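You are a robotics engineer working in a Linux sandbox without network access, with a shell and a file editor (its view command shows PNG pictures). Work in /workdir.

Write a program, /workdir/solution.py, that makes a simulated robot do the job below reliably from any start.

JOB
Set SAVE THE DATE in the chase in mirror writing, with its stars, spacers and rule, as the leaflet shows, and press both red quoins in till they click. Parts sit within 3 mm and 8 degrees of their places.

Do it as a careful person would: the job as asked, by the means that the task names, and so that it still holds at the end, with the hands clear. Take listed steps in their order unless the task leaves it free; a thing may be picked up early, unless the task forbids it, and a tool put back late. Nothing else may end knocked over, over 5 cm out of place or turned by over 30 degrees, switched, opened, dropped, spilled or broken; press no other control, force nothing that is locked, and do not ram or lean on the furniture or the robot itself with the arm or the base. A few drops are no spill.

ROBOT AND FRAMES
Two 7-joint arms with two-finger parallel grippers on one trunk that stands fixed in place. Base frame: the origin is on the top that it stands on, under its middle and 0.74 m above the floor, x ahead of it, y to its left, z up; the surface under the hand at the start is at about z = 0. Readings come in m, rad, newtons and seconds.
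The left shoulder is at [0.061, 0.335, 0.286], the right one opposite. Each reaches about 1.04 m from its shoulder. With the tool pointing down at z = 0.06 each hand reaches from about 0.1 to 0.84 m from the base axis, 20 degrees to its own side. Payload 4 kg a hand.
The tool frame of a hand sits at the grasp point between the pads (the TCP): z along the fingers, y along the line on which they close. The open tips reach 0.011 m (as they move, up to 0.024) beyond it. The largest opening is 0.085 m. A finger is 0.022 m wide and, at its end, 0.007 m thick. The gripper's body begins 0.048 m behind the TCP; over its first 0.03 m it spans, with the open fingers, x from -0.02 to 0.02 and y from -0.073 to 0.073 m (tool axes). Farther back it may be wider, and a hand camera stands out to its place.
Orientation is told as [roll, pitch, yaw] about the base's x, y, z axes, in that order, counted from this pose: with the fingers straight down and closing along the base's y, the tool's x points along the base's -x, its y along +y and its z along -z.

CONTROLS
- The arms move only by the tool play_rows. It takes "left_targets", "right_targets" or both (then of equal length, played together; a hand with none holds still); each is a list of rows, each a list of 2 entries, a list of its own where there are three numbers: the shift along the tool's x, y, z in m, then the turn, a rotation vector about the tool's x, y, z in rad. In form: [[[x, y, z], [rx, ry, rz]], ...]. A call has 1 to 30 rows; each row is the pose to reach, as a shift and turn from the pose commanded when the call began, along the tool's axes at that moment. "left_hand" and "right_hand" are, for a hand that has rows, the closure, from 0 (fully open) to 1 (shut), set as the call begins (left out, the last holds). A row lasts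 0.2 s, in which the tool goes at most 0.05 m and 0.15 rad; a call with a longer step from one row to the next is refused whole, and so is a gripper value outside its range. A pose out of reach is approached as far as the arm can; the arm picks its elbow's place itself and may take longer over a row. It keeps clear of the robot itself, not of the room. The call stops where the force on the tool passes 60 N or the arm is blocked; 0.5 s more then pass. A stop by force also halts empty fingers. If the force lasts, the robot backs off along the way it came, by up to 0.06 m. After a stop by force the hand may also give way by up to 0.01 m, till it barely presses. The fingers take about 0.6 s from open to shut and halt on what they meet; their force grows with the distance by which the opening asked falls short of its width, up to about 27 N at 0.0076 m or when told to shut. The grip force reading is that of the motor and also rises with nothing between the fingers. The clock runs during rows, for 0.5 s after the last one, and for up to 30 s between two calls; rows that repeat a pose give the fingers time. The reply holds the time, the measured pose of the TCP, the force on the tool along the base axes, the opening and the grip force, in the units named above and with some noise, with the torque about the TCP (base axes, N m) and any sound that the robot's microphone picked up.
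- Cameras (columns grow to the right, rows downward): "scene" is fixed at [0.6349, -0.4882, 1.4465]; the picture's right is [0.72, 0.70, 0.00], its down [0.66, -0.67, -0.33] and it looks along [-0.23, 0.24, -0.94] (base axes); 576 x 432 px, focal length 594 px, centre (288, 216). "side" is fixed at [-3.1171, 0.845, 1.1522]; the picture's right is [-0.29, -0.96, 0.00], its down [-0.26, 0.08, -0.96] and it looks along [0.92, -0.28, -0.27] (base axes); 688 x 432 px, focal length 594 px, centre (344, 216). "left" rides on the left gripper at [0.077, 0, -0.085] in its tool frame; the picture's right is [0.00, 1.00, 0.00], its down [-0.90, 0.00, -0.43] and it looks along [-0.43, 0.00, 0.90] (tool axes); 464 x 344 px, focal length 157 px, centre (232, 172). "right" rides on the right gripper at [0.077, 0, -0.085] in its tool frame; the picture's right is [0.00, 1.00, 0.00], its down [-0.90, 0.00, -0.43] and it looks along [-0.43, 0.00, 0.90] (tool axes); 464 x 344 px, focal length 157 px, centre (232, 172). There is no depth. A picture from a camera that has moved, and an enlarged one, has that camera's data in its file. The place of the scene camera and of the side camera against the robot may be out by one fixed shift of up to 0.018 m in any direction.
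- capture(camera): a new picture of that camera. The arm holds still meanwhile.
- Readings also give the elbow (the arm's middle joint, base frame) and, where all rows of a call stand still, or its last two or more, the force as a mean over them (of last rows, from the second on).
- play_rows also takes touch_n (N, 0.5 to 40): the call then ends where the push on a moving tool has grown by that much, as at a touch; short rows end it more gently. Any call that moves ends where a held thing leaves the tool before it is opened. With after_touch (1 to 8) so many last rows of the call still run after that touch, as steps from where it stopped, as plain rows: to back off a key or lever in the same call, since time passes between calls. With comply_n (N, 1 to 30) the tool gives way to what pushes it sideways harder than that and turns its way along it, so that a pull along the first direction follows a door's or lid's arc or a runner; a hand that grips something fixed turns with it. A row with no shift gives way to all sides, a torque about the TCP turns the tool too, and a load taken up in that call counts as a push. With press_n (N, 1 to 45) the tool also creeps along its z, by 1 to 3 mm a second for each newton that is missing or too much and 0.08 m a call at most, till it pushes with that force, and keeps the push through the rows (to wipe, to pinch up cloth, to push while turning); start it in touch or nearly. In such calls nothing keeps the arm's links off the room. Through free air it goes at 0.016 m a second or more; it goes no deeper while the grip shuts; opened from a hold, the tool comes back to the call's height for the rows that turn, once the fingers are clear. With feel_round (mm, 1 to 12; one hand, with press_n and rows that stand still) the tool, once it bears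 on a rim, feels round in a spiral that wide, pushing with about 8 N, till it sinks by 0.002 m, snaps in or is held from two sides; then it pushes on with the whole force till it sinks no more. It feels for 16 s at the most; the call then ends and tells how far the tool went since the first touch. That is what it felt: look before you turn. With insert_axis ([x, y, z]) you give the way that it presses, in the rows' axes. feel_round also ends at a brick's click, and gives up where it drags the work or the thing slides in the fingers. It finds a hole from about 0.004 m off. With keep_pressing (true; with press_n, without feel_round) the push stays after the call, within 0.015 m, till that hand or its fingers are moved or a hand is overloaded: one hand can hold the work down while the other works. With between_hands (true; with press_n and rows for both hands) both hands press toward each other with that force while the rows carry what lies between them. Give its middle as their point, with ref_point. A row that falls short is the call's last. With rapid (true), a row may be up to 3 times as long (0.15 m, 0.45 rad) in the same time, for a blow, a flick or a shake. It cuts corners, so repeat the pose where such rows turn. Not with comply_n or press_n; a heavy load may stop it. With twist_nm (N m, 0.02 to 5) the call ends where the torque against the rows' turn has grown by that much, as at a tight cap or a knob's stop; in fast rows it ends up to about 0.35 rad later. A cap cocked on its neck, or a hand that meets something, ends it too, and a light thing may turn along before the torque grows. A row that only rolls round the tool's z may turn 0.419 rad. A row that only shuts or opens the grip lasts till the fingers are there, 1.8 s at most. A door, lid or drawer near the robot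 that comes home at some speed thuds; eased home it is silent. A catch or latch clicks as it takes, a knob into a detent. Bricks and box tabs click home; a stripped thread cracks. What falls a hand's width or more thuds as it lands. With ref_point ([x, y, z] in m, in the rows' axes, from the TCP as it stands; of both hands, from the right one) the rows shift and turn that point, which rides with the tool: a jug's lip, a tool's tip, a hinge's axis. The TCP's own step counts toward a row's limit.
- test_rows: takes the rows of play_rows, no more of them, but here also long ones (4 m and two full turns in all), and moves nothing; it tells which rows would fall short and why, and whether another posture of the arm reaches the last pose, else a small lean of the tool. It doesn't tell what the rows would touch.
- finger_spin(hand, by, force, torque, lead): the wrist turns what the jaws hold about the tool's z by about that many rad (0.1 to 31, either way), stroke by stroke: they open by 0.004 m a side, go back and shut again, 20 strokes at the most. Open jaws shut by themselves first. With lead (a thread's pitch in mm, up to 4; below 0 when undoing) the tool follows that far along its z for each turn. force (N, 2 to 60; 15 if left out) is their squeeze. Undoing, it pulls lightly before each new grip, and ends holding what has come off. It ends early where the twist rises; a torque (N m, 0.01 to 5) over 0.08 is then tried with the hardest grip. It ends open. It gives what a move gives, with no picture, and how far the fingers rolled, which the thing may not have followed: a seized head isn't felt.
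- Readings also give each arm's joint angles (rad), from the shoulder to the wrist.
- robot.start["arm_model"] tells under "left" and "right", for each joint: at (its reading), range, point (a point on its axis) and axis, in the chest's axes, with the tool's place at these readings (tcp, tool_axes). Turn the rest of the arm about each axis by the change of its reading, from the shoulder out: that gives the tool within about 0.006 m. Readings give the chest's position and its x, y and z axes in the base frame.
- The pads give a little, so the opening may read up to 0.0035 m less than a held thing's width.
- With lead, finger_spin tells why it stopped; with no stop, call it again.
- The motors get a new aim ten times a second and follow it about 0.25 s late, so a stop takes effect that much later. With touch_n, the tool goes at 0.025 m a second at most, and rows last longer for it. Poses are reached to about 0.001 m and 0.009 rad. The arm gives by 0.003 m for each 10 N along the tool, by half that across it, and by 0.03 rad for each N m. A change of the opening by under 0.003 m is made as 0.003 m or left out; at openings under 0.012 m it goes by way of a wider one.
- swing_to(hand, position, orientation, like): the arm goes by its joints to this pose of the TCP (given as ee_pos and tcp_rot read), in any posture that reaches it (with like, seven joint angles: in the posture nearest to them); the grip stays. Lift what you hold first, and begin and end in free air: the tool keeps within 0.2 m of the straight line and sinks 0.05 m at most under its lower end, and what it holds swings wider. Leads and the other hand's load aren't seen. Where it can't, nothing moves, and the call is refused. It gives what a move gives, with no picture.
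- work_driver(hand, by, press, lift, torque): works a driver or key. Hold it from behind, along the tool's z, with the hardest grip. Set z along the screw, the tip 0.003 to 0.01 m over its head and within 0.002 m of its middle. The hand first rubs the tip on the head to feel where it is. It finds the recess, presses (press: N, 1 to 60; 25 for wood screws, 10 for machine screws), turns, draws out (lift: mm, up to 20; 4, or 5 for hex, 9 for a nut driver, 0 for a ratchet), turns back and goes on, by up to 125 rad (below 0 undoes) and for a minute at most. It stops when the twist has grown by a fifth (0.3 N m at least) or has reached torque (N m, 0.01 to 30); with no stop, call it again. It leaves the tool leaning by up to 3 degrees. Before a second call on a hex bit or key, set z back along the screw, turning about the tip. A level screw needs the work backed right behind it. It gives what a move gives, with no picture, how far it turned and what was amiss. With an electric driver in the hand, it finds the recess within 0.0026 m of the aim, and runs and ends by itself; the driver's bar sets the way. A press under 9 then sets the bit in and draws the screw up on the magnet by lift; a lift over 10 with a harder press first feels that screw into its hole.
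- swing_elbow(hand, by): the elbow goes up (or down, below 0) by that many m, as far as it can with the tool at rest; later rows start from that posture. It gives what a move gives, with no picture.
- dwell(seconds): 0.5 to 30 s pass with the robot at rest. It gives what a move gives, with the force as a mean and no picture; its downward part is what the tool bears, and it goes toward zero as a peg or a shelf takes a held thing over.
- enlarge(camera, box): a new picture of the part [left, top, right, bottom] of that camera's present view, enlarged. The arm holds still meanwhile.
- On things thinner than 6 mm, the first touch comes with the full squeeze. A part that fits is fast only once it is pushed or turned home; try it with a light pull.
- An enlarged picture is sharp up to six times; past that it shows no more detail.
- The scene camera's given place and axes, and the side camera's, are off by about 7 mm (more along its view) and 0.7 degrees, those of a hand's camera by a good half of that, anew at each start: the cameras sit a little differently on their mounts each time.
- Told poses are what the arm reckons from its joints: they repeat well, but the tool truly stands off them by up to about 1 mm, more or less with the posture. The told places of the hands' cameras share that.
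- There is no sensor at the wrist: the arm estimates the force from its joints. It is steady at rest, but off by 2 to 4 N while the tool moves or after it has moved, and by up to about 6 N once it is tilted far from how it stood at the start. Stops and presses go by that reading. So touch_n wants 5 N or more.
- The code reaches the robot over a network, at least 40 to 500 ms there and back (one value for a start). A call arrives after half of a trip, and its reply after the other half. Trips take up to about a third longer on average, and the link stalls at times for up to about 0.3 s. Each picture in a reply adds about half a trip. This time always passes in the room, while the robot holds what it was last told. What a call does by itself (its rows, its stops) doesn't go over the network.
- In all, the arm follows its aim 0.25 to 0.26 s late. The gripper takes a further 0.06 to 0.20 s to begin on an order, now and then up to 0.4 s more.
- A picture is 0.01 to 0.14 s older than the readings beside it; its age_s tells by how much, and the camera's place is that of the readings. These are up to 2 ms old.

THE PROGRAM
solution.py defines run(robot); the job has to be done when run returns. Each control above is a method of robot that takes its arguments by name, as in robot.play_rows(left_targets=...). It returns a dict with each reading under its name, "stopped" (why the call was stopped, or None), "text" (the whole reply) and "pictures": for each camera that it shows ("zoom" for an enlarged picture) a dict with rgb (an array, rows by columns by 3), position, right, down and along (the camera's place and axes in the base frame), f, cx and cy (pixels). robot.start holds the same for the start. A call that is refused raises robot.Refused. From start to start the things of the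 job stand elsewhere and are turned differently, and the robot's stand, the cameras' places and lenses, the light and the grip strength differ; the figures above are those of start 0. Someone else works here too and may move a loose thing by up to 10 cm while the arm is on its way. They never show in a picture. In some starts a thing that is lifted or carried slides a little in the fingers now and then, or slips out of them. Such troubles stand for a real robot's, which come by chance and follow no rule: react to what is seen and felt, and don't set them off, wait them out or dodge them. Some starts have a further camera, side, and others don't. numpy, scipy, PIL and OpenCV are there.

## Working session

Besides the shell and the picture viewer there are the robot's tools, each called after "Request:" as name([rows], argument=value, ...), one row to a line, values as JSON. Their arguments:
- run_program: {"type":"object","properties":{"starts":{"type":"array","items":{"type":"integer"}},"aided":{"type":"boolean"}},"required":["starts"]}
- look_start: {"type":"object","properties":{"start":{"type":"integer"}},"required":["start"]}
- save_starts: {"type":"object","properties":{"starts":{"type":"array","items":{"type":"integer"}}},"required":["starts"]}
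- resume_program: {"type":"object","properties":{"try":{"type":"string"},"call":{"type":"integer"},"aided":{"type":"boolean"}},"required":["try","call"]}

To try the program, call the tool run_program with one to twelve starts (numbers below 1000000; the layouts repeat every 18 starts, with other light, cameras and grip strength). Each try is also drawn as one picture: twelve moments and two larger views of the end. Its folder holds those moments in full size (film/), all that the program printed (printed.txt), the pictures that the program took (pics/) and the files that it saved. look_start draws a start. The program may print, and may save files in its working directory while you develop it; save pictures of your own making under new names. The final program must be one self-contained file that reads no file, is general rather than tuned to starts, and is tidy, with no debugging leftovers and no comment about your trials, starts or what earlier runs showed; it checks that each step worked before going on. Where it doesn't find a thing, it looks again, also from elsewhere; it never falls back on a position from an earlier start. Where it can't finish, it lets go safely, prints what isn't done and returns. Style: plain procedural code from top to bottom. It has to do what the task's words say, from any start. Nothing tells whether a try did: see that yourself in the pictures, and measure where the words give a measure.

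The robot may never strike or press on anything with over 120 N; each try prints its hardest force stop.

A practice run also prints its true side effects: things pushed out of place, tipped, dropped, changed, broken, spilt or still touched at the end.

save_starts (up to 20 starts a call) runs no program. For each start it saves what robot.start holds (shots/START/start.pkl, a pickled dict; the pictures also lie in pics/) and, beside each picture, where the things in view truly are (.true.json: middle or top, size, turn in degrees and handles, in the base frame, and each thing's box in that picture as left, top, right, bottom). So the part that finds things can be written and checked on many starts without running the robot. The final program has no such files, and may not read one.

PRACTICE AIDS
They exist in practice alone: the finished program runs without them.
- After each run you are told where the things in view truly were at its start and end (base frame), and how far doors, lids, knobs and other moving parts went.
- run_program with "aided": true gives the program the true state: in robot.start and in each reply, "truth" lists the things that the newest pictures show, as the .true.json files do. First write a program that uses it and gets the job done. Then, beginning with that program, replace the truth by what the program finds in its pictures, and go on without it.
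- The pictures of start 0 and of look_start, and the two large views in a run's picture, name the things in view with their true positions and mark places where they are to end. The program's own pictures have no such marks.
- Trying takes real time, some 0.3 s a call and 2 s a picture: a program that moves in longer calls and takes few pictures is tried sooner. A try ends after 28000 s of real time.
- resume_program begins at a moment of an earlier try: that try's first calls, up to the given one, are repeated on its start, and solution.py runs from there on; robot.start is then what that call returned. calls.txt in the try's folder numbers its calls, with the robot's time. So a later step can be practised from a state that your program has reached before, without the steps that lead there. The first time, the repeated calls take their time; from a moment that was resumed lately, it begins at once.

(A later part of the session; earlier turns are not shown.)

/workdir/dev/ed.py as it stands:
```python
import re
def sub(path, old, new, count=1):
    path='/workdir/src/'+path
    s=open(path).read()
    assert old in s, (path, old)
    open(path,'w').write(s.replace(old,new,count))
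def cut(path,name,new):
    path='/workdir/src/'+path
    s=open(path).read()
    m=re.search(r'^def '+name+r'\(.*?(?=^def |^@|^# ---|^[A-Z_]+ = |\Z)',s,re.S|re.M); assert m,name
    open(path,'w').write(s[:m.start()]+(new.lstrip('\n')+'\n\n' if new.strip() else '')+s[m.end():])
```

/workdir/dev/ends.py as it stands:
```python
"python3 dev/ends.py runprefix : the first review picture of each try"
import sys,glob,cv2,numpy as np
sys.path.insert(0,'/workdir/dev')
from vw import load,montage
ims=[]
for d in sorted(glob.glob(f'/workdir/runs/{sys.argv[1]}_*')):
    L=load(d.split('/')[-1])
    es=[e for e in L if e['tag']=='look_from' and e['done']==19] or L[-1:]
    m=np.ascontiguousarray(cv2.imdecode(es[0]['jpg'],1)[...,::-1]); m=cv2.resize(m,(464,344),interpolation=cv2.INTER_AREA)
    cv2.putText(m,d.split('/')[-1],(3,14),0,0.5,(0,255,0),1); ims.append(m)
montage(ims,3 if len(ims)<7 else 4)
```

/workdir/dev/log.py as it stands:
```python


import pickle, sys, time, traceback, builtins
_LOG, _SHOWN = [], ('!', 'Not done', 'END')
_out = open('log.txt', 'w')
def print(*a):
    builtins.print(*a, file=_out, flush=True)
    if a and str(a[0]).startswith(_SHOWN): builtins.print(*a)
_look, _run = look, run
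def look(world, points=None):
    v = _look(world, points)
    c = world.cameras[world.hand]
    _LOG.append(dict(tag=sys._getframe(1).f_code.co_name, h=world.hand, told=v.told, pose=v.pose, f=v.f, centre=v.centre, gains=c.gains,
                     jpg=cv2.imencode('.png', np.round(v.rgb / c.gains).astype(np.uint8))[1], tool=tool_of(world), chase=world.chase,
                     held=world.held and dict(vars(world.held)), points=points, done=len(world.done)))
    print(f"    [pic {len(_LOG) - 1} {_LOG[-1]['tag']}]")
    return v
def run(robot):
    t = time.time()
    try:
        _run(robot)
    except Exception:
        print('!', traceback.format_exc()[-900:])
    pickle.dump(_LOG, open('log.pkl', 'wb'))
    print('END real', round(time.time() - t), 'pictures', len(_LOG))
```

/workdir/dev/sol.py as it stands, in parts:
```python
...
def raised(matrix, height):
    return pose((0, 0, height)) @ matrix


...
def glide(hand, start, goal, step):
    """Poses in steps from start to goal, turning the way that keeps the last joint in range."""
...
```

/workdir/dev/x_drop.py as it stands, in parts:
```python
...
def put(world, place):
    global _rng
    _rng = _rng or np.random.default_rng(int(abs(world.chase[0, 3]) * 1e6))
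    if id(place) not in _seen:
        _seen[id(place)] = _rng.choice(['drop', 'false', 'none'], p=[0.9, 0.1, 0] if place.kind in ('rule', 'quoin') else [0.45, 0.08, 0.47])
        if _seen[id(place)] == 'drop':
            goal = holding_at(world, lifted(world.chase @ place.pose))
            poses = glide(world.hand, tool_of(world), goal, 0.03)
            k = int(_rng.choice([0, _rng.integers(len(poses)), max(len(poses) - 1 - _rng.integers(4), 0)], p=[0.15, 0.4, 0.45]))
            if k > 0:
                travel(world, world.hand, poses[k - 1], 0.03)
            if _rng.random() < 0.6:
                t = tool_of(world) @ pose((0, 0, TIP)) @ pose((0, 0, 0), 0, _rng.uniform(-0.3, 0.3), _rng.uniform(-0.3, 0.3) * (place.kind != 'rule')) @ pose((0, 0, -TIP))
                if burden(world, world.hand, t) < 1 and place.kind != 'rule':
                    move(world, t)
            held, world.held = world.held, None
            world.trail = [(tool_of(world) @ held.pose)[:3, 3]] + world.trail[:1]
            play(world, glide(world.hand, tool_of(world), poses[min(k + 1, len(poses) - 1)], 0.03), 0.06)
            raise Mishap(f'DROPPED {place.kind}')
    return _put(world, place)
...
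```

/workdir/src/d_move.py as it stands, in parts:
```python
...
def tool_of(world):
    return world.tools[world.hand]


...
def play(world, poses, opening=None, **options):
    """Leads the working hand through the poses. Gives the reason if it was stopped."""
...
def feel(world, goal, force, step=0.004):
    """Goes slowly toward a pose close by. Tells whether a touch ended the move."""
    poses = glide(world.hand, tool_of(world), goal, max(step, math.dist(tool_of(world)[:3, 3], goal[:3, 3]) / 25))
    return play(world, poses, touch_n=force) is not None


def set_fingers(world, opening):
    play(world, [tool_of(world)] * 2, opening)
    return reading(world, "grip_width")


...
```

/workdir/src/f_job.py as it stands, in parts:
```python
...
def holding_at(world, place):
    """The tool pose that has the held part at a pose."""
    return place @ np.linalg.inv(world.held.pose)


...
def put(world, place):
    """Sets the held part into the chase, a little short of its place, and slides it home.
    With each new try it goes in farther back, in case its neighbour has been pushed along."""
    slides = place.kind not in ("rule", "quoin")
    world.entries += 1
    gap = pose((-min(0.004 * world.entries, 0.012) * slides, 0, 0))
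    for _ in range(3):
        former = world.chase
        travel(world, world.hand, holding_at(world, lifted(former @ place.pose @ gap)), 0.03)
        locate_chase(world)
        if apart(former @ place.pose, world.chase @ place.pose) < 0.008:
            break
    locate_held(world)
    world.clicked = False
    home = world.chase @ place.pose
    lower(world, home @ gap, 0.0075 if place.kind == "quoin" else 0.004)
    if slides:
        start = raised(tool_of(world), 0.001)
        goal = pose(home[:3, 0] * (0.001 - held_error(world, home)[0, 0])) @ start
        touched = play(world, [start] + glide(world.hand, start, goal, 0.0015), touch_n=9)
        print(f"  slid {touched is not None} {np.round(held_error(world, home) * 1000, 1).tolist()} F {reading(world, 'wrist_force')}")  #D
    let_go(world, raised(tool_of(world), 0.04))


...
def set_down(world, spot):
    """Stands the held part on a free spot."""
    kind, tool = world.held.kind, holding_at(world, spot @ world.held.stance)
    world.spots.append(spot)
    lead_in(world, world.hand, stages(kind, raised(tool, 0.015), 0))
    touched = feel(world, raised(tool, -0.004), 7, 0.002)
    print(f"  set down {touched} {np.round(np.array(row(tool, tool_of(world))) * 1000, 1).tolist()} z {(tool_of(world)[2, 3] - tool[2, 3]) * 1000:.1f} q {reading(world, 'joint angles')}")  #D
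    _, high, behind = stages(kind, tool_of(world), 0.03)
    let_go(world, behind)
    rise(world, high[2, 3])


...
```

```bash
cd /workdir && grep -n -B32 -A14 "A is not seen" runs/020_start36/log.txt | cut -c1-220; python3 dev/ends.py 020
```

```text
248-   travel right [ 0.226 -0.152  0.082] sag 0.001 q [1.047, 0.321, 0.278, 2.464, -0.218, 0.38, 0.255]
249-    [pic 74 fitted]
250-  chase off [ 0.05 -0.02] turn -0.03
251-    [pic 75 locate_held]
252-  tilted [[0.5, 0.1, -1.0], [0.0, -12.5, -3.1]] support 0.84
253-  held [[0.0, 0.1, -0.4], [0.0, -0.0, -2.4]] support 0.84 in view x -1.50
254-  mouth [[-0.1, -0.0, -0.5], [1.0, -2.0, -1.9]]
255-  down True [[-0.1, 0.2, -0.7], [1.0, -0.0, -1.9]] F [0.2, -1.3, 0.4]
256-  slid False [[-0.1, 0.2, 0.3], [1.0, 2.0, -1.9]] F [0.1, 0.8, -3.8]
257-    [pic 76 check]
258-  support D 0.93
259-  check D [[-0.3, 0.3, 0.0], [0.0, 0.0, -0.0]]
260-A: right cost 0.79 pick [-0.  0.] twist 0.8 clock 425.6
261-   travel right [0.134 0.128 0.082] sag 0.002 q [1.326, 0.648, -0.122, 1.752, 0.103, 0.75, 0.757]
262-    [pic 77 sight]
263-  seen A off [0.1 0.2 0. ] turn -0.1
264-  gripped 0.0252 for 0.0254 err [[-0.2, -0.2, 0.1], [-4.0, 2.0, -2.6]]
265-   travel right [ 0.24  -0.137  0.082] sag 0.001 q [1.005, 0.347, 0.23, 2.412, -0.199, 0.391, 0.239]
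266-    [pic 78 fitted]
267-  chase off [ 0.17 -0.15] turn -0.01
268-    [pic 79 locate_held]
269-  tilted [[0.3, -0.0, -2.7], [-0.0, -22.1, 1.9]] support 0.97
270-  held [[0.0, 0.0, -2.5], [0.0, 0.0, 1.7]] support 0.98 in view x -1.59
271-  mouth [[0.3, 0.5, -0.2], [1.0, -4.0, -3.2]]
272-  down False [[-0.6, -0.1, -2.1], [1.0, 3.0, -2.2]] F [0.8, 0.0, 5.6]
273-  slid False [[-2.3, -0.0, -2.2], [1.0, 10.0, -2.2]] F [3.9, 1.7, 4.4]
274-    [pic 80 check]
275-  support A 0.31
276-    [pic 81 fitted]
277-  chase off [-0.21  0.37] turn -0.02
278-    [pic 82 check]
279-  support A 0.26
280:! mishap at 449.2: the A is not seen in its place
281-   travel right [ 0.196 -0.184  0.21 ] sag 0.001 q [1.105, -0.147, 0.251, 2.337, 0.049, 0.944, -0.058]
282-    [pic 83 look_from]
283-   travel right [ 0.261 -0.24   0.12 ] sag 0.001 q [0.833, 0.154, 0.473, 2.478, -0.14, 0.532, 0.175]
284-    [pic 84 look_from]
285-   travel right [ 0.147 -0.068  0.12 ] sag 0.001 q [1.506, 0.251, 0.302, 2.325, -0.129, 0.578, -0.682]
286-    [pic 85 look_from]
287-   travel right [ 0.312 -0.049  0.12 ] sag 0.015 q [1.351, 0.496, 0.716, 2.026, -0.461, 0.787, -1.541]
288-    [pic 86 look_from]
289-   travel right [ 0.125 -0.12   0.12 ] sag 0.003 q [1.962, 0.178, 0.803, 2.485, -0.244, 0.55, -2.14]
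290-    [pic 87 look_from]
291-! inspect A at [ 0.238 -0.139] views 5 score 1.02 pos [ 0.239 -0.138  0.029] up [0.02 0.01 1.  ] strangers []
292-  check A [[-3.0, 0.1, 0.0], [8.1, -21.4, 13.6]]
293-! A: left cost 3.65 pick [ 0.02 -0.01] twist -1.1 clock 462.5 relay steps 0 to [ 0.18 -0.1   0.  ] lean -0.00 twist 1.1
294-   travel left [ 0.242 -0.134  0.087] sag 0.001 q [1.115, 0.689, -0.103, 1.639, 0.065, 0.799, 1.044]
```

View /workdir/v/a.png

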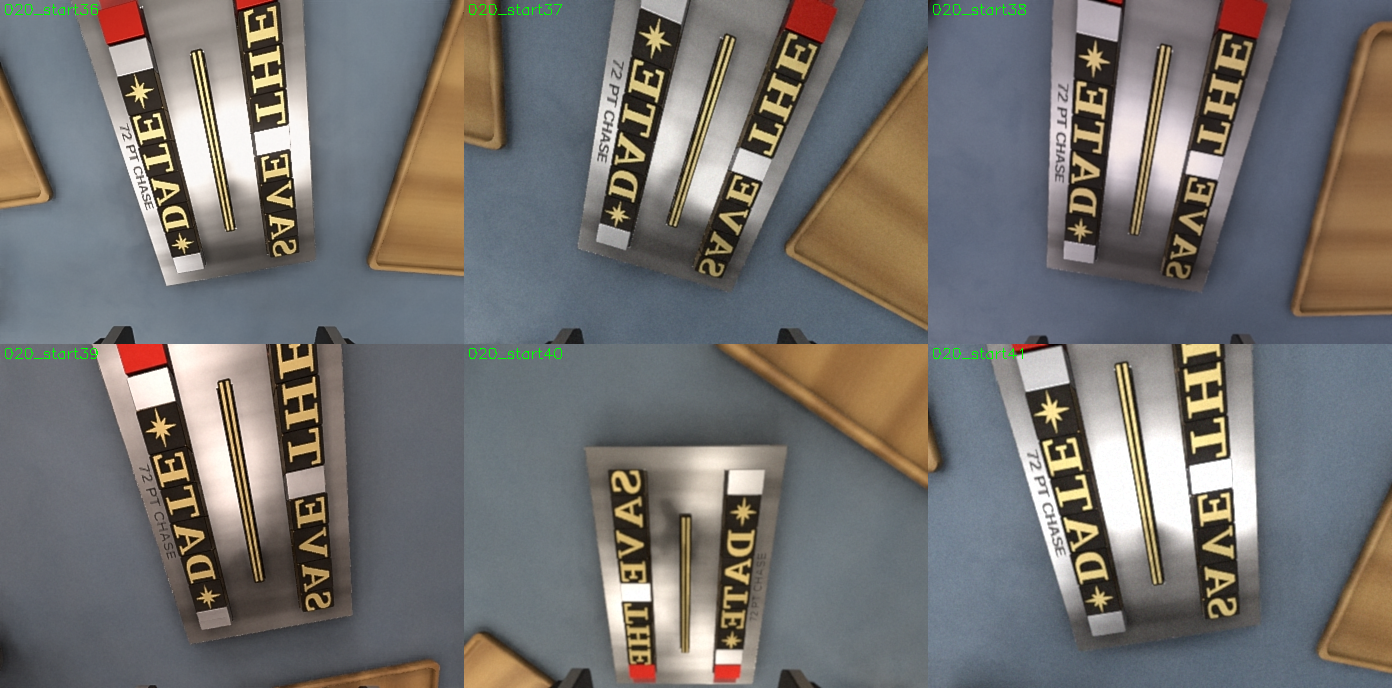

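```bash
cd /workdir && cat runs/0{17,20}_start*/log.txt | grep -E "^  (down|slid|stays)" | awk '{print $1,$2}' | sort | uniq -c; cat runs/0{17,20}_start*/log.txt | grep -E "^  down False" ; cat runs/0{17,20}_start*/log.txt | grep -E "^  slid" | sed 's/[][,]/ /g' | awk '{print $3}' | sort -n | uniq -c | tr '\n' ';'; echo; cat runs/020_start*/log.txt | grep -E "^  check" | sed 's/[][,]/ /g' | awk '{print $3}' | sort -n | uniq -c | tr '\n' ';'; echo; grep -h "in view x" runs/020_start36/log.txt runs/020_start40/log.txt | awk '{print $(NF-4), $NF}' | tr '\n' ';'; grep -h "cost" runs/020_start*/log.txt | awk '{print $4}' | sort -n | tail -20 | tr '\n' ' '
```

```text
      5 down False
    235 down True
    193 slid False
      1 stays [[-0.1,
      2 stays [[-0.2,
      2 stays [[0.1,
      1 stays [[0.5,
  down False [[0.0, 0.2, -1.5], [4.0, 3.0, -1.8]] F [-0.6, -0.6, 7.3]
  down False [[0.5, -0.7, -0.7], [-2.0, -1.0, -2.1]] F [0.0, -1.7, 7.9]
  down False [[-0.3, -0.1, -1.0], [3.0, 2.0, -0.2]] F [0.1, 1.9, 5.9]
  down False [[-0.6, -0.1, -2.1], [1.0, 3.0, -2.2]] F [0.8, 0.0, 5.6]
  down False [[-0.0, -0.9, -0.8], [-3.0, -1.0, -2.3]] F [-1.4, 5.0, 7.7]
      1 -2.3;      1 -2.0;      1 -1.8;      3 -1.6;      2 -1.5;      3 -1.4;      3 -1.3;      4 -1.2;      2 -1.0;      3 -0.9;      6 -0.8;      3 -0.7;      8 -0.6;      8 -0.5;     11 -0.4;     10 -0.3;     16 -0.2;      9 -0.1;      8 -0.0;      9 0.0;     14 0.1;     17 0.2;     11 0.3;      9 0.4;      6 0.5;      6 0.6;      6 0.7;      6 0.8;      2 0.9;      2 1.0;      1 1.1;      2 1.2;
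      1 -3.0;      1 -2.3;      2 -1.7;      1 -1.5;      1 -1.4;      2 -1.3;      3 -1.2;      5 -1.1;      6 -1.0;     10 -0.9;     11 -0.8;      6 -0.7;     12 -0.6;     18 -0.5;     12 -0.4;     16 -0.3;     18 -0.2;     31 -0.1;     16 -0.0;      9 0.0;     14 0.1;     11 0.2;      9 0.3;      9 0.4;      1 0.5;      3 0.6;      1 1.3;      1 1.7;
0.85 -1.54;0.91 -1.57;0.85 -2.44;0.87 -1.60;0.93 -1.63;0.86 -1.51;0.83 -1.48;0.91 -1.63;0.81 -2.19;0.99 -1.59;0.84 -1.50;0.98 -1.59;0.93 -2.50;0.87 -1.52;0.85 -2.42;0.82 -2.44;0.80 -1.74;0.78 -2.43;0.50 -2.81;0.61 -1.77;0.84 -1.44;0.85 2.17;0.85 2.17;0.87 2.22;0.82 2.28;0.79 -1.44;0.93 -1.51;0.79 -1.49;0.90 2.19;0.85 2.16;0.77 -1.40;0.85 2.16;0.92 -1.51;0.86 2.20;0.83 -1.47;0.95 2.33;0.78 2.17;0.50 1.81;0.81 1.69;1.37 1.40 1.62 1.62 1.64 1.76 1.77 2.00 2.26 2.29 2.40 2.44 2.46 2.75 2.76 2.96 3.14 3.20 3.50 3.78 
```

```bash
cd /workdir && python3 - <<'E'
import sys
sys.path.insert(0,'dev')
from ed import *
sub('d_move.py','''def set_fingers(world, opening):''','''def sink(world, depth, force):
    """Lowers what the hand holds by up to a depth, till it bears on something, and takes the push off."""
    goal = raised(tool_of(world), -depth)
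    if not feel(world, goal, force, 0.002):
        print(f"  no touch {(tool_of(world)[2, 3] - goal[2, 3]) * 1000:.1f}")  #D
        play(world, [raised(tool_of(world), tool_of(world)[2, 3] - goal[2, 3])])


def set_fingers(world, opening):''')
E
sed -n '/^def lower/,/^def put/p' src/f_job.py
```

```text
def lower(world, entry, seated):
    """Lowers the held part into the chase till it is no higher than seated above its place.
    Where it catches on the rim, it is tried a little to either side."""
    for aside in (0, 0.001, -0.001, 0.002, -0.002):
        aim = entry @ pose((0, aside, 0))
        mouth = raised(aim, CHASE_TOP - CHANNEL_FLOOR + 0.003)
        if feel(world, holding_at(world, mouth), 9) and held_error(world, mouth)[0, 2] > 0.002:
            raise Mishap(f"something is in the way of the {world.held.kind}")
        print(f"  mouth {np.round(held_error(world, mouth) * 1000, 1).tolist()}")  #D
        touched = feel(world, holding_at(world, raised(aim, -0.005)), 7, 0.002)
        for _ in range(3):
            height = held_error(world, entry)[0, 2]
            print(f"  down {touched} {np.round(held_error(world, entry) * 1000, 1).tolist()} F {reading(world, 'wrist_force')}")  #D
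            if height < seated:
                return
            touched = feel(world, raised(tool_of(world), -height - 0.005), 11, 0.002)
            if held_error(world, entry)[0, 2] > max(height - 0.0005, seated):
                print(f"  stays {np.round(held_error(world, entry) * 1000, 1).tolist()}")  #D
                break
        move(world, raised(tool_of(world), CHASE_TOP - CHANNEL_FLOOR + 0.003 - held_error(world, entry)[0, 2]))
    raise Mishap(f"the {world.held.kind} does not go in")


def put(world, place):
```

```bash
cd /workdir && python3 - <<'E'
import sys
sys.path.insert(0,'dev')
from ed import *
cut('d_move.py','sink','''
def sink(world, goal, force):
    """Lowers the held part toward a pose below where it will bear, and leaves it barely pressing."""
    if not feel(world, goal, force, 0.002):
        print(f"  no touch {(tool_of(world)[2, 3] - goal[2, 3]) * 1000:.1f}")  #D
        play(world, [raised(tool_of(world), tool_of(world)[2, 3] - goal[2, 3])])
''')
sub('f_job.py','touched = feel(world, holding_at(world, raised(aim, -0.005)), 7, 0.002)','sink(world, holding_at(world, raised(aim, -0.005)), 7)')
sub('f_job.py','touched = feel(world, raised(tool_of(world), -height - 0.005), 11, 0.002)','sink(world, raised(tool_of(world), -height - 0.005), 11)')
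sub('f_job.py','print(f"  down {touched} {np','print(f"  down {np')
sub('f_job.py','touched = feel(world, raised(tool, -0.004), 7, 0.002)','sink(world, raised(tool, -0.004), 7)')
sub('f_job.py','print(f"  set down {touched} {np','print(f"  set down {np')
sub('f_job.py','''        touched = play(world, [start] + glide(world.hand, start, goal, 0.0015), touch_n=9)
        print(f"  slid {touched is not None} {np''','''        play(world, [start] + glide(world.hand, start, goal, 0.0015), touch_n=9)
        print(f"  slid {np''')
s=open('dev/x_drop.py').read()
s=s.replace("p=[0.9, 0.1, 0] if place.kind in ('rule', 'quoin') else [0.45, 0.08, 0.47]","p=[0.8, 0.1, 0.1] if place.kind in ('rule', 'quoin') else [0.35, 0.05, 0.6]")
open('dev/x_drop.py','w').write(s)
E
python3 dev/build.py dev/log.py dev/x_drop.py
```

```text
(no output)
```

Request:
run_program(starts=[1,8,10,19,42,43])

```text
start 1: the program ran to its end; ended at 1716 s after 1030 calls; force stops 0; side effects: none; picture: runs/021_start1/film.png
truly, at the start (base frame, m): type chase middle [0.327, -0.04, 0.009], turned -169.0 degrees; letter s block middle [0.404, -0.248, 0.017], turned -90.0 degrees; letter a block middle [0.26, 0.252, 0.017], turned -68.0 degrees; letter v block middle [0.402, 0.229, 0.017], turned -78.0 degrees; letter e block middle [0.387, 0.285, 0.017], turned -74.0 degrees; spacer block middle [0.337, -0.191, 0.015], turned -80.0 degrees; letter t block middle [0.404, -0.306, 0.017], turned -95.0 degrees; letter h block middle [0.405, -0.364, 0.017], turned -89.0 degrees; letter e block middle [0.47, -0.305, 0.017], turned -90.0 degrees; spacer block middle [0.338, 0.213, 0.015], turned -76.0 degrees; star block middle [0.309, 0.325, 0.017], turned -71.0 degrees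; letter d block middle [0.469, -0.189, 0.017], turned -98.0 degrees; letter a block middle [0.323, 0.269, 0.017], turned -81.0 degrees; letter t block middle [0.339, -0.365, 0.017], turned -83.0 degrees; letter e block middle [0.289, 0.14, 0.017], turned -82.0 degrees; star block middle [0.403, -0.19, 0.017], turned -81.0 degrees
truly, at the end (base frame, m): type chase middle [0.327, -0.04, 0.009], turned -169.0 degrees; letter s block middle [0.254, -0.096, 0.02], turned -169.0 degrees; letter a block middle [0.301, -0.002, 0.02], turned -169.0 degrees; letter v block middle [0.295, -0.088, 0.02], turned -169.0 degrees; letter e block middle [0.317, -0.085, 0.02], turned -169.0 degrees; spacer block middle [0.382, 0.013, 0.018], turned -170.0 degrees; letter t block middle [0.322, 0.002, 0.02], turned -169.0 degrees; letter h block middle [0.374, -0.073, 0.02], turned -169.0 degrees; letter e block middle [0.342, 0.006, 0.02], turned -169.0 degrees; spacer block middle [0.334, -0.081, 0.018], turned 11.0 degrees; star block middle [0.363, 0.01, 0.02], turned 10.0 degrees; letter d block middle [0.279, -0.006, 0.02], turned -169.0 degrees; letter a block middle [0.273, -0.092, 0.02], turned -169.0 degrees; letter t block middle [0.352, -0.077, 0.02], turned -169.0 degrees; letter e block middle [0.395, -0.069, 0.02], turned -169.0 degrees; star block middle [0.258, -0.01, 0.02], turned -169.0 degrees
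END real 2325 pictures 260

start 8: the program ran to its end; ended at 3020 s after 1432 calls; force stops 0; side effects: none; picture: runs/021_start8/film.png
truly, at the start (base frame, m): type chase middle [0.284, 0.002, 0.009], turned -82.0 degrees; letter s block middle [0.254, -0.248, 0.017], turned -83.0 degrees; letter a block middle [0.215, 0.342, 0.017], turned -93.0 degrees; letter v block middle [0.334, 0.261, 0.017], turned -103.0 degrees; letter e block middle [0.345, 0.318, 0.017], turned -99.0 degrees; spacer block middle [0.181, -0.199, 0.015], turned -73.0 degrees; letter t block middle [0.261, -0.305, 0.017], turned -88.0 degrees; letter h block middle [0.269, -0.363, 0.017], turned -82.0 degrees; letter e block middle [0.327, -0.297, 0.017], turned -83.0 degrees; spacer block middle [0.269, 0.273, 0.015], turned -101.0 degrees; star block middle [0.29, 0.387, 0.017], turned -95.0 degrees; letter d block middle [0.311, -0.182, 0.017], turned -91.0 degrees; letter a block middle [0.28, 0.33, 0.017], turned -106.0 degrees; letter t block middle [0.204, -0.372, 0.017], turned -76.0 degrees; letter e block middle [0.194, 0.228, 0.017], turned -107.0 degrees; star block middle [0.246, -0.19, 0.017], turned -74.0 degrees
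truly, at the end (base frame, m): type chase middle [0.284, 0.002, 0.009], turned -82.0 degrees; letter s block middle [0.337, -0.073, 0.02], turned -82.0 degrees; letter a block middle [0.245, -0.022, 0.02], turned -82.0 degrees; letter v block middle [0.331, -0.031, 0.02], turned -82.0 degrees; letter e block middle [0.317, 0.07, 0.02], turned -82.0 degrees; spacer block middle [0.326, 0.008, 0.018], turned -82.0 degrees; letter t block middle [0.323, 0.026, 0.02], turned -82.0 degrees; letter h block middle [0.319, 0.048, 0.02], turned -82.0 degrees; letter e block middle [0.328, -0.01, 0.02], turned -82.0 degrees; spacer block middle [0.254, -0.085, 0.018], turned -82.0 degrees; star block middle [0.236, 0.04, 0.02], turned -82.0 degrees; letter d block middle [0.248, -0.044, 0.02], turned -82.0 degrees; letter a block middle [0.334, -0.054, 0.02], turned -82.0 degrees; letter t block middle [0.242, -0.001, 0.02], turned -82.0 degrees; letter e block middle [0.239, 0.019, 0.02], turned -82.0 degrees; star block middle [0.252, -0.066, 0.02], turned 98.0 degrees
! STUCK no quoin is to be found
Not done: the quoin at [-0.081 -0.042] in the chase
END real 3542 pictures 462

start 10: the program ran to its end; ended at 1797 s after 1016 calls; force stops 0; side effects: none; picture: runs/021_start10/film.png
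truly, at the start (base frame, m): type chase middle [0.332, -0.022, 0.009], turned -89.0 degrees; letter s block middle [0.304, -0.324, 0.017], turned -65.0 degrees; letter a block middle [0.318, 0.332, 0.017], turned -106.0 degrees; letter v block middle [0.416, 0.226, 0.017], turned -116.0 degrees; letter e block middle [0.439, 0.279, 0.017], turned -113.0 degrees; spacer block middle [0.219, -0.3, 0.015], turned -55.0 degrees; letter t block middle [0.329, -0.376, 0.017], turned -70.0 degrees; letter h block middle [0.354, -0.428, 0.017], turned -64.0 degrees; letter e block middle [0.388, -0.347, 0.017], turned -65.0 degrees; spacer block middle [0.356, 0.253, 0.015], turned -115.0 degrees; star block middle [0.402, 0.359, 0.017], turned -109.0 degrees; letter d block middle [0.338, -0.243, 0.017], turned -73.0 degrees; letter a block middle [0.379, 0.306, 0.017], turned -119.0 degrees; letter t block middle [0.295, -0.457, 0.017], turned -58.0 degrees; letter e block middle [0.272, 0.226, 0.017], turned -120.0 degrees; star block middle [0.279, -0.271, 0.017], turned -56.0 degrees
truly, at the end (base frame, m): type chase middle [0.332, -0.022, 0.009], turned -89.0 degrees; letter s block middle [0.375, -0.103, 0.02], turned -89.0 degrees; letter a block middle [0.291, -0.041, 0.02], turned -89.0 degrees; letter v block middle [0.375, -0.061, 0.02], turned -89.0 degrees; letter e block middle [0.373, 0.041, 0.02], turned -89.0 degrees; spacer block middle [0.289, 0.042, 0.018], turned -89.0 degrees; letter t block middle [0.374, -0.003, 0.02], turned -89.0 degrees; letter h block middle [0.374, 0.019, 0.02], turned 91.0 degrees; letter e block middle [0.375, -0.039, 0.02], turned -89.0 degrees; spacer block middle [0.375, -0.022, 0.018], turned -89.0 degrees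; star block middle [0.292, -0.085, 0.02], turned -89.0 degrees; letter d block middle [0.291, -0.063, 0.02], turned -89.0 degrees; letter a block middle [0.376, -0.084, 0.02], turned -89.0 degrees; letter t block middle [0.29, -0.019, 0.02], turned -89.0 degrees; letter e block middle [0.29, 0.001, 0.02], turned -89.0 degrees; star block middle [0.289, 0.022, 0.02], turned -89.0 degrees
! STUCK the rule cannot be set: None
Not done: the quoin at [-0.081 -0.042] in the chase
END real 2256 pictures 251

start 19: the program ran to its end; ended at 1754 s after 821 calls; force stops 0; side effects: none; picture: runs/021_start19/film.png
truly, at the start (base frame, m): type chase middle [0.327, -0.04, 0.009], turned -169.0 degrees; letter s block middle [0.404, -0.248, 0.017], turned -90.0 degrees; letter a block middle [0.26, 0.252, 0.017], turned -68.0 degrees; letter v block middle [0.402, 0.229, 0.017], turned -78.0 degrees; letter e block middle [0.387, 0.285, 0.017], turned -74.0 degrees; spacer block middle [0.337, -0.191, 0.015], turned -80.0 degrees; letter t block middle [0.404, -0.306, 0.017], turned -95.0 degrees; letter h block middle [0.405, -0.364, 0.017], turned -89.0 degrees; letter e block middle [0.47, -0.305, 0.017], turned -90.0 degrees; spacer block middle [0.338, 0.213, 0.015], turned -76.0 degrees; star block middle [0.309, 0.325, 0.017], turned -70.0 degrees; letter d block middle [0.469, -0.189, 0.017], turned -98.0 degrees; letter a block middle [0.323, 0.269, 0.017], turned -81.0 degrees; letter t block middle [0.339, -0.365, 0.017], turned -83.0 degrees; letter e block middle [0.289, 0.14, 0.017], turned -82.0 degrees; star block middle [0.403, -0.19, 0.017], turned -81.0 degrees
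truly, at the end (base frame, m): type chase middle [0.327, -0.04, 0.009], turned -169.0 degrees; letter s block middle [0.254, -0.096, 0.02], turned -169.0 degrees; letter a block middle [0.301, -0.002, 0.02], turned -169.0 degrees; letter v block middle [0.295, -0.088, 0.02], turned -169.0 degrees; letter e block middle [0.342, 0.006, 0.02], turned -169.0 degrees; spacer block middle [0.382, 0.013, 0.018], turned -170.0 degrees; letter t block middle [0.352, -0.077, 0.02], turned -170.0 degrees; letter h block middle [0.374, -0.073, 0.02], turned -170.0 degrees; letter e block middle [0.396, -0.07, 0.02], turned -170.0 degrees; spacer block middle [0.334, -0.081, 0.018], turned 10.0 degrees; star block middle [0.363, 0.01, 0.02], turned -169.0 degrees; letter d block middle [0.279, -0.006, 0.02], turned -169.0 degrees; letter a block middle [0.273, -0.093, 0.02], turned -169.0 degrees; letter t block middle [0.322, 0.003, 0.02], turned -169.0 degrees; letter e block middle [0.316, -0.084, 0.02], turned -169.0 degrees; star block middle [0.258, -0.01, 0.02], turned -169.0 degrees
END real 2189 pictures 214

start 42: the program ran to its end; ended at 1555 s after 769 calls; force stops 0; side effects: none; picture: runs/021_start42/film.png
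truly, at the start (base frame, m): type chase middle [0.352, 0.082, 0.009], turned -89.0 degrees; letter s block middle [0.406, -0.172, 0.017], turned -98.0 degrees; letter a block middle [0.277, 0.389, 0.017], turned -72.0 degrees; letter v block middle [0.417, 0.356, 0.017], turned -82.0 degrees; letter e block middle [0.407, 0.413, 0.017], turned -78.0 degrees; spacer block middle [0.348, -0.105, 0.015], turned -89.0 degrees; letter t block middle [0.398, -0.229, 0.017], turned -104.0 degrees; letter h block middle [0.39, -0.286, 0.017], turned -97.0 degrees; letter e block middle [0.463, -0.238, 0.017], turned -99.0 degrees; spacer block middle [0.353, 0.344, 0.015], turned -80.0 degrees; star block middle [0.331, 0.458, 0.017], turned -74.0 degrees; letter d block middle [0.479, -0.123, 0.017], turned -106.0 degrees; letter a block middle [0.342, 0.401, 0.017], turned -85.0 degrees; letter t block middle [0.324, -0.277, 0.017], turned -91.0 degrees; letter e block middle [0.299, 0.275, 0.017], turned -86.0 degrees; star block middle [0.413, -0.114, 0.017], turned -90.0 degrees
truly, at the end (base frame, m): type chase middle [0.352, 0.082, 0.009], turned -89.0 degrees; letter s block middle [0.395, 0.001, 0.02], turned -89.0 degrees; letter a block middle [0.311, 0.063, 0.02], turned -89.0 degrees; letter v block middle [0.395, 0.043, 0.02], turned -89.0 degrees; letter e block middle [0.394, 0.145, 0.02], turned -89.0 degrees; spacer block middle [0.312, 0.0, 0.018], turned -89.0 degrees; letter t block middle [0.394, 0.101, 0.02], turned -89.0 degrees; letter h block middle [0.394, 0.123, 0.02], turned 91.0 degrees; letter e block middle [0.395, 0.065, 0.02], turned -89.0 degrees; spacer block middle [0.395, 0.082, 0.018], turned -89.0 degrees; star block middle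 [0.312, 0.019, 0.02], turned -89.0 degrees; letter d block middle [0.311, 0.041, 0.02], turned -89.0 degrees; letter a block middle [0.396, 0.02, 0.02], turned -89.0 degrees; letter t block middle [0.31, 0.085, 0.02], turned -89.0 degrees; letter e block middle [0.31, 0.105, 0.02], turned -89.0 degrees; star block middle [0.31, 0.126, 0.02], turned -89.0 degrees
END real 1850 pictures 186

start 43: the program ran to its end; ended at 1871 s after 909 calls; force stops 0; side effects: none; picture: runs/021_start43/film.png
truly, at the start (base frame, m): type chase middle [0.234, 0.015, 0.009], turned -105.0 degrees; letter s block middle [0.315, -0.252, 0.017], turned -93.0 degrees; letter a block middle [0.267, 0.316, 0.017], turned -81.0 degrees; letter v block middle [0.401, 0.262, 0.017], turned -91.0 degrees; letter e block middle [0.399, 0.32, 0.017], turned -87.0 degrees; spacer block middle [0.252, -0.191, 0.015], turned -84.0 degrees; letter t block middle [0.312, -0.31, 0.017], turned -99.0 degrees; letter h block middle [0.31, -0.368, 0.017], turned -92.0 degrees; letter e block middle [0.378, -0.313, 0.017], turned -94.0 degrees; spacer block middle [0.335, 0.26, 0.015], turned -89.0 degrees; star block middle [0.332, 0.376, 0.017], turned -83.0 degrees; letter d block middle [0.384, -0.198, 0.017], turned -101.0 degrees; letter a block middle [0.333, 0.318, 0.017], turned -94.0 degrees; letter t block middle [0.244, -0.365, 0.017], turned -86.0 degrees; letter e block middle [0.271, 0.2, 0.017], turned -95.0 degrees; star block middle [0.318, -0.194, 0.017], turned -85.0 degrees
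truly, at the end (base frame, m): type chase middle [0.234, 0.015, 0.009], turned -105.0 degrees; letter s block middle [0.252, -0.075, 0.02], turned -105.0 degrees; letter a block middle [0.189, 0.008, 0.02], turned -105.0 degrees; letter v block middle [0.263, -0.035, 0.02], turned -105.0 degrees; letter e block middle [0.291, 0.063, 0.02], turned -105.0 degrees; spacer block middle [0.172, -0.053, 0.018], turned 75.0 degrees; letter t block middle [0.279, 0.021, 0.02], turned -105.0 degrees; letter h block middle [0.285, 0.042, 0.02], turned -105.0 degrees; letter e block middle [0.269, -0.014, 0.02], turned -105.0 degrees; spacer block middle [0.274, 0.003, 0.018], turned -105.0 degrees; star block middle [0.206, 0.069, 0.02], turned -106.0 degrees; letter d block middle [0.183, -0.013, 0.02], turned -105.0 degrees; letter a block middle [0.257, -0.057, 0.02], turned -105.0 degrees; letter t block middle [0.195, 0.029, 0.02], turned -105.0 degrees; letter e block middle [0.2, 0.048, 0.02], turned -105.0 degrees; star block middle [0.177, -0.034, 0.02], turned -105.0 degrees
END real 2345 pictures 224
```

```bash
cd /workdir; cat dev/short.py; python3 dev/short.py runs/021_start8 | tail -70 | cut -c1-200
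```

```text
"compact event list of a try"
import sys,re
out=[];zero=0;pic=0
for l in open(f'/workdir/runs/{sys.argv[1]}/log.txt'):
    m=re.match(r'\s+\[pic (\d+)',l)
    if m: pic=int(m[1])
    if not l.startswith(('!','Not')): continue
    l=l.strip()[2:]
    m=re.match(r'inspect \S+ at (\[.*?\]) views (\d+) score (\S+)',l)
    if m and float(m[3])<0.62 and zero>=0:
        zero+=1
        if zero>1: continue
    else:
        if zero>1: out.append(f'   ... {zero-1} more poor inspections')
        zero=0
    l=re.sub(r'\s+',' ',l).replace('inspect','i').replace('strangers','str').replace('mishap at','M').replace('views','v').replace('score','s').replace('relay steps','steps')
    out.append(f'{pic} '+l)
print('\n'.join(out))Traceback (most recent call last):
  File "/workdir/dev/short.py", line 4, in <module>
    for l in open(f'/workdir/runs/{sys.argv[1]}/log.txt'):
             ~~~~^^^^^^^^^^^^^^^^^^^^^^^^^^^^^^^^^^^^^^^^
FileNotFoundError: [Errno 2] No such file or directory: '/workdir/runs/runs/021_start8/log.txt'
```

```bash
cd /workdir && python3 dev/short.py runs/021_start10 | sed -n '/DROPPED rule/,$p' | cut -c1-220
```

```text
Traceback (most recent call last):
  File "/workdir/dev/short.py", line 4, in <module>
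    for l in open(f'/workdir/runs/{sys.argv[1]}/log.txt'):
             ~~~~^^^^^^^^^^^^^^^^^^^^^^^^^^^^^^^^^^^^^^^^
FileNotFoundError: [Errno 2] No such file or directory: '/workdir/runs/runs/021_start10/log.txt'
```

```bash
cd /workdir && python3 dev/short.py 021_start8 | cut -c1-190
```

```text
15 M 111.2: DROPPED S
20 i S at [ 0.303 -0.148] v 5 s 0.93 pos [ 0.295 -0.139 0.015] up [-0.89 0.03 0.46] str []
20 S: right cost 4.83 pick [-0.3 -0.03] twist -2.1 clock 127.9 steps 0 to [ 0.4 -0.14 0. ] lean 0.80 twist -1.8
25 i S at [ 0.399 -0.14 ] v 5 s 1.10 pos [ 0.4 -0.141 0.02 ] up [ 0. -0.01 1. ] str [[0.399, -0.14, 0.021]]
38 M 285.8: DROPPED E
43 i E at [0.338 0.198] v 5 s 0.90 pos [0.338 0.198 0.014] up [ 1. 0. -0.] str []
43 E: left cost 10.01 pick [ 0. -0.] twist -1.2 clock 302.0 steps 1 to [0.32 0.26 0.005] lean -0.00 twist -1.5
48 i E at [0.321 0.269] v 5 s 0.94 pos [0.321 0.269 0.014] up [ 1. -0.01 0.01] str []
48 E: left cost 6.09 pick [-0.46 -0.01] twist 1.6 clock 348.6 steps 0 to [ 0.48 -0.34 0. ] lean 1.10 twist 0.5
52 i E at [ 0.479 -0.34 ] v 4 s 1.12 pos [ 0.479 -0.34 0.02 ] up [0.01 0.01 1. ] str [[0.479, -0.34, 0.021]]
61 M 496.4: DROPPED T
66 i T at [ 0.308 -0.058] v 5 s 0.91 pos [ 0.277 -0.009 0.028] up [ 1. 0.01 -0. ] str []
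70 i T at [ 0.277 -0.009] v 4 s 0.96 pos [ 0.277 -0.009 0.027] up [1. 0. 0.] str []
70 T: right cost 6.82 pick [-0.47 0. ] twist 0.7 clock 531.3 steps 0 to [0.04 0.14 0. ] lean 1.10 twist 1.7
75 i T at [0.041 0.139] v 5 s 1.02 pos [0.041 0.14 0.02 ] up [-0.01 0. 1. ] str [[0.041, 0.139, 0.021]]
88 M 705.9: DROPPED spacer
93 i spacer at [ 0.257 -0.056] v 5 s 0.91 pos [ 0.238 -0.051 0.015] up [ 1. -0.01 0.01] str []
93 spacer: right cost 9.80 pick [-0.01 0.01] twist -0.9 clock 722.3 steps 1 to [ 0.18 -0.1 0. ] lean -0.00 twist -1.7
98 i spacer at [ 0.182 -0.103] v 5 s 0.76 pos [ 0.188 -0.107 0.007] up [1. 0.01 0.03] str [[0.182, -0.103, 0.021]]
98 spacer: right cost 8.19 pick [-0.44 0.01] twist -1.7 clock 782.1 steps 0 to [0.34 0.36 0.005] lean 1.10 twist 0.6
103 i spacer at [0.338 0.359] v 5 s 0.92 pos [0.338 0.36 0.025] up [0.01 0. 1. ] str [[0.338, 0.359, 0.026]]
108 M 893.3: DROPPED star
113 i star at [ 0.247 -0.141] v 5 s 0.95 pos [ 0.257 -0.131 0.011] up [ 0.01 1. -0.01] str []
113 star: right cost 8.80 pick [ 0.01 -0.01] twist 0.9 clock 909.8 steps 1 to [ 0.42 -0.32 0. ] lean -0.00 twist 0.6
118 i star at [ 0.426 -0.328] v 5 s 0.93 pos [ 0.426 -0.329 0.012] up [-0.02 1. -0. ] str []
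118 star: right cost 5.42 pick [-0.47 0.02] twist -0.9 clock 970.1 steps 0 to [ 0.5 -0.32 0. ] lean 1.10 twist -0.6
122 i star at [ 0.5 -0.321] v 4 s 0.98 pos [ 0.5 -0.321 0.021] up [-0. -0.02 1. ] str [[0.5, -0.321, 0.021]]
141 M 1178.7: FALSE CHECK E
146 i E at [0.239 0.018] v 5 s 0.92 pos [0.239 0.018 0.028] up [ 0.04 -0.01 1. ] str []
147 M 1228.5: DROPPED star
152 i star at [0.245 0.097] v 5 s 1.02 pos [0.244 0.097 0.038] up [-0. 0.01 1. ] str []
152 star: right cost 1.33 pick [ 0.01 -0. ] twist -1.1 clock 1244.9 steps 0 to [0.22 0.14 0. ] lean -0.00 twist -0.5
157 i star at [0.222 0.14 ] v 5 s 1.04 pos [0.222 0.14 0.02 ] up [ 0.01 -0.02 1. ] str [[0.222, 0.14, 0.021]]
166 M 1397.4: DROPPED rule
171 i rule at [0.3 0.027] v 5 s 0.98 pos [0.288 0.005 0.039] up [-0. 0.04 1. ] str []
171 rule: right cost 4.39 pick [-0. -0.04] twist 0.8 clock 1422.6 steps 0 to [ 0.46 -0.32 0. ] lean -0.00 twist -1.3
175 i rule at [ 0.461 -0.321] v 4 s 1.04 pos [ 0.461 -0.322 0.021] up [0. 0.01 1. ] str [[0.461, -0.321, 0.02]]
180 M 1534.8: DROPPED quoin
185 i quoin at [0.32 0.183] v 5 s 0.74 pos [0.32 0.171 0.02 ] up [-0.86 0.01 0.51] str [[0.32, 0.183, 0.026]]
190 i quoin at [0.321 0.182] v 5 s 0.75 pos [0.32 0.171 0.019] up [-0.86 0.02 0.52] str [[0.321, 0.182, 0.026]]
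195 i quoin at [0.321 0.183] v 5 s 0.74 pos [0.32 0.171 0.02 ] up [-0.86 0.01 0.52] str [[0.321, 0.183, 0.026]]
200 i quoin at [0.22 0.16] v 5 s 0.53 pos [0.321 0.172 0.02 ] up [ 0.84 -0.03 0.55] str []
   ... 1 more poor inspections
210 i quoin at [0.319 0.182] v 5 s 0.72 pos [0.32 0.171 0.02 ] up [-0.84 0.02 0.54] str [[0.319, 0.182, 0.026]]
215 i quoin at [ 0.257 -0.279] v 5 s 0.43 pos [ 0.196 -0.314 0.039] up [ 0.03 -0.01 1. ] str []
220 i quoin at [0.321 0.175] v 5 s 0.73 pos [0.32 0.171 0.02 ] up [-0.85 0.01 0.52] str [[0.321, 0.175, 0.026]]
224 i quoin at [0.5 0.3] v 4 s 0.07 pos [0.42 0.256 0.068] up [ 0.9 0.41 -0.15] str []
   ... 20 more poor inspections
324 2274.4 heard: snap
330 i quoin at [0.273 0.302] v 5 s 0.08 pos [0.231 0.21 0.021] up [-1. -0.07 -0.02] str []
   ... 5 more poor inspections
360 i quoin at [0.321 0.181] v 5 s 0.68 pos [0.322 0.171 0.02 ] up [-0.86 0.05 0.51] str [[0.321, 0.181, 0.026]]
365 i quoin at [0.323 0.181] v 5 s 0.69 pos [0.322 0.17 0.019] up [-0.86 -0.02 0.51] str [[0.323, 0.181, 0.026]]
370 i quoin at [0.08 0.02] v 5 s 0.09 pos [0.004 0.041 0.032] up [ 0.01 -1. 0. ] str []
   ... 4 more poor inspections
395 i quoin at [0.318 0.188] v 5 s 0.66 pos [0.32 0.171 0.02 ] up [-0.85 0.01 0.52] str [[0.318, 0.188, 0.026]]
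400 i quoin at [0.321 0.183] v 5 s 0.73 pos [0.32 0.171 0.02 ] up [-0.85 0.01 0.53] str [[0.321, 0.183, 0.026]]
404 i quoin at [-0.06 0.02] v 4 s 0.11 pos [-0.114 -0. 0.032] up [-0.09 -0.01 1. ] str []
   ... 12 more poor inspections
460 STUCK no quoin is to be found
461 t done: the quoin at [-0.081 -0.042] in the chase
```

```bash
cd /workdir && python3 dev/short.py 021_start10 | sed -n '/DROPPED rule/,$p' | cut -c1-200
```

```text
140 M 1000.9: DROPPED rule
145 i rule at [ 0.417 -0.025] v 5 s 0.86 pos [ 0.35 -0.023 0.021] up [-0. 1. -0.02] str []
149 i rule at [ 0.35 -0.023] v 4 s 0.86 pos [ 0.35 -0.022 0.021] up [-0. 1. -0.02] str []
149 rule: left cost 41.86 pick [-0.47 -0.02] twist 2.5 clock 1031.2 steps 1 to [ 0.52 -0.3 0. ] lean 1.10 twist 0.6
149 M 1048.4: the fingers met something above the rule
154 i rule at [0.315 0.167] v 5 s 0.51 pos [0.363 0.144 0.01 ] up [ 0.01 -1. 0.01] str [[0.315, 0.167, 0.02]]
159 i rule at [0.36 0.02] v 5 s 0.85 pos [ 0.35 -0.022 0.021] up [0. 1. 0.] str []
159 rule: right cost 43.20 pick [-0.47 0. ] twist 0.8 clock 1084.6 steps 1 to [0.16 0.06 0. ] lean 1.10 twist 1.7
159 M 1109.4: the fingers met something above the rule
164 i rule at [ 0.35 -0.022] v 5 s 0.83 pos [ 0.351 -0.022 0.022] up [ 0. 1. -0.03] str []
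164 rule: left cost 47.22 pick [-0.47 0.03] twist -0.6 clock 1123.9 steps 1 to [ 0.48 -0.24 0. ] lean 1.10 twist 0.8
164 M 1149.3: the fingers met something above the rule
169 i rule at [ 0.351 -0.022] v 5 s 0.89 pos [ 0.35 -0.022 0.021] up [0. 1. 0.01] str []
169 rule: right cost 49.82 pick [-0.47 -0.01] twist -2.3 clock 1164.0 steps 1 to [0.18 0.12 0. ] lean 1.10 twist 1.9
169 M 1189.0: the fingers met something above the rule
174 i rule at [ 0.35 -0.022] v 5 s 0.81 pos [ 0.351 -0.022 0.021] up [ 0. 1. -0.05] str []
174 rule: left cost 55.18 pick [-0.47 -0.05] twist 2.5 clock 1204.1 steps 1 to [ 0.5 -0.26 0. ] lean 1.10 twist 0.8
174 M 1227.7: the fingers met something above the rule
179 i rule at [0.315 0.167] v 5 s 0.52 pos [0.366 0.146 0.006] up [-0.01 1. -0.06] str [[0.315, 0.167, 0.02]]
184 i rule at [0.36 0.02] v 5 s 0.85 pos [ 0.35 -0.022 0.022] up [-0. 1. -0.01] str []
184 rule: right cost 54.69 pick [-0. -0.01] twist 0.8 clock 1261.5 steps 2 to [ 0.18 -0.08 0. ] lean -0.00 twist -1.0
184 M 1286.5: the fingers met something above the rule
189 i rule at [ 0.35 -0.022] v 5 s 0.81 pos [ 0.351 -0.022 0.022] up [ 0.01 -1. -0.02] str []
189 rule: right cost 57.28 pick [-0.46 0.02] twist -2.3 clock 1300.9 steps 1 to [0.18 0.12 0. ] lean 1.10 twist 1.9
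189 M 1315.2: the fingers met something above the rule
194 i rule at [ 0.351 -0.022] v 5 s 0.82 pos [ 0.351 -0.023 0.022] up [0. 1. 0.] str []
194 rule: left cost 57.56 pick [-0.47 -0. ] twist -0.6 clock 1330.3 steps 1 to [ 0.48 -0.22 0. ] lean 1.10 twist 0.8
194 M 1354.3: the fingers met something above the rule
199 i rule at [ 0.351 -0.023] v 5 s 0.90 pos [ 0.35 -0.022 0.021] up [ 0.01 -1. -0.01] str []
199 rule: right cost 61.10 pick [-0.48 -0.01] twist 0.8 clock 1370.5 steps 1 to [0.18 0.12 0. ] lean 1.10 twist 1.7
199 M 1395.1: the fingers met something above the rule
204 i rule at [ 0.35 -0.022] v 5 s 0.83 pos [ 0.351 -0.022 0.022] up [ 0. -1. 0.02] str []
204 rule: right cost 63.27 pick [ 0. -0.02] twist -2.4 clock 1409.5 steps 2 to [ 0.18 -0.1 0. ] lean -0.00 twist 0.6
204 M 1425.1: the fingers met something above the rule
209 i rule at [ 0.351 -0.022] v 5 s 0.82 pos [ 0.351 -0.022 0.022] up [-0.01 -1. -0.01] str []
209 rule: right cost 66.32 pick [-0.19 -0.01] twist 0.8 clock 1440.0 steps 2 to [ 0.18 -0.08 0. ] lean -0.20 twist 0.1
209 M 1455.3: the fingers met something above the rule
214 i rule at [ 0.351 -0.022] v 5 s 0.82 pos [ 0.351 -0.023 0.022] up [-0.01 -1. -0.04] str []
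214 rule: left cost 69.50 pick [0.19 0.04] twist -0.6 clock 1469.8 steps 2 to [ 0.18 -0.1 0. ] lean 0.20 twist 1.4
214 M 1497.5: the fingers met something above the rule
219 i rule at [ 0.351 -0.023] v 5 s 0.89 pos [ 0.35 -0.023 0.021] up [ 0. -1. 0.04] str []
219 rule: left cost 68.63 pick [-0.1 0.04] twist 2.5 clock 1514.0 steps 2 to [ 0.18 -0.1 0. ] lean -0.10 twist 0.6
224 i rule at [ 0.179 -0.1 ] v 5 s 0.87 pos [ 0.172 -0.109 0.003] up [-0. -1. 0.01] str [[0.179, -0.1, 0.02]]
224 rule: left cost 17.35 pick [0. 0.01] twist 0.6 clock 1563.3 steps 2 to [ 0.18 -0.06 0. ] lean -0.00 twist 0.5
229 i rule at [ 0.179 -0.061] v 5 s 0.88 pos [ 0.173 -0.069 0.004] up [ 0.01 1. -0.07] str [[0.179, -0.061, 0.02]]
229 rule: left cost 17.97 pick [ 0.01 -0.07] twist 0.5 clock 1607.5 steps 2 to [ 0.14 -0.1 0. ] lean -0.00 twist 1.0
229 STUCK the rule cannot be set: None
230 M 1652.7: DROPPED quoin
235 i quoin at [0.391 0.173] v 5 s 0.80 pos [0.391 0.174 0.025] up [-0.01 0. 1. ] str [[0.391, 0.173, 0.026]]
238 1709.5 heard: snap
240 M 1733.0: DROPPED quoin
245 i quoin at [0.387 0.169] v 5 s 0.83 pos [0.387 0.169 0.025] up [0.01 0.01 1. ] str [[0.387, 0.169, 0.026]]
248 1785.3 heard: snap
250 t done: the quoin at [-0.081 -0.042] in the chase
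```

```bash
cd /workdir && python3 dev/vw.py 021_start10 '14[1-9]' 3 1 v/a.png; python3 dev/vw.py 021_start8 '18[1-6]' 3 1 v/b.png
```

```text
(no output)
```

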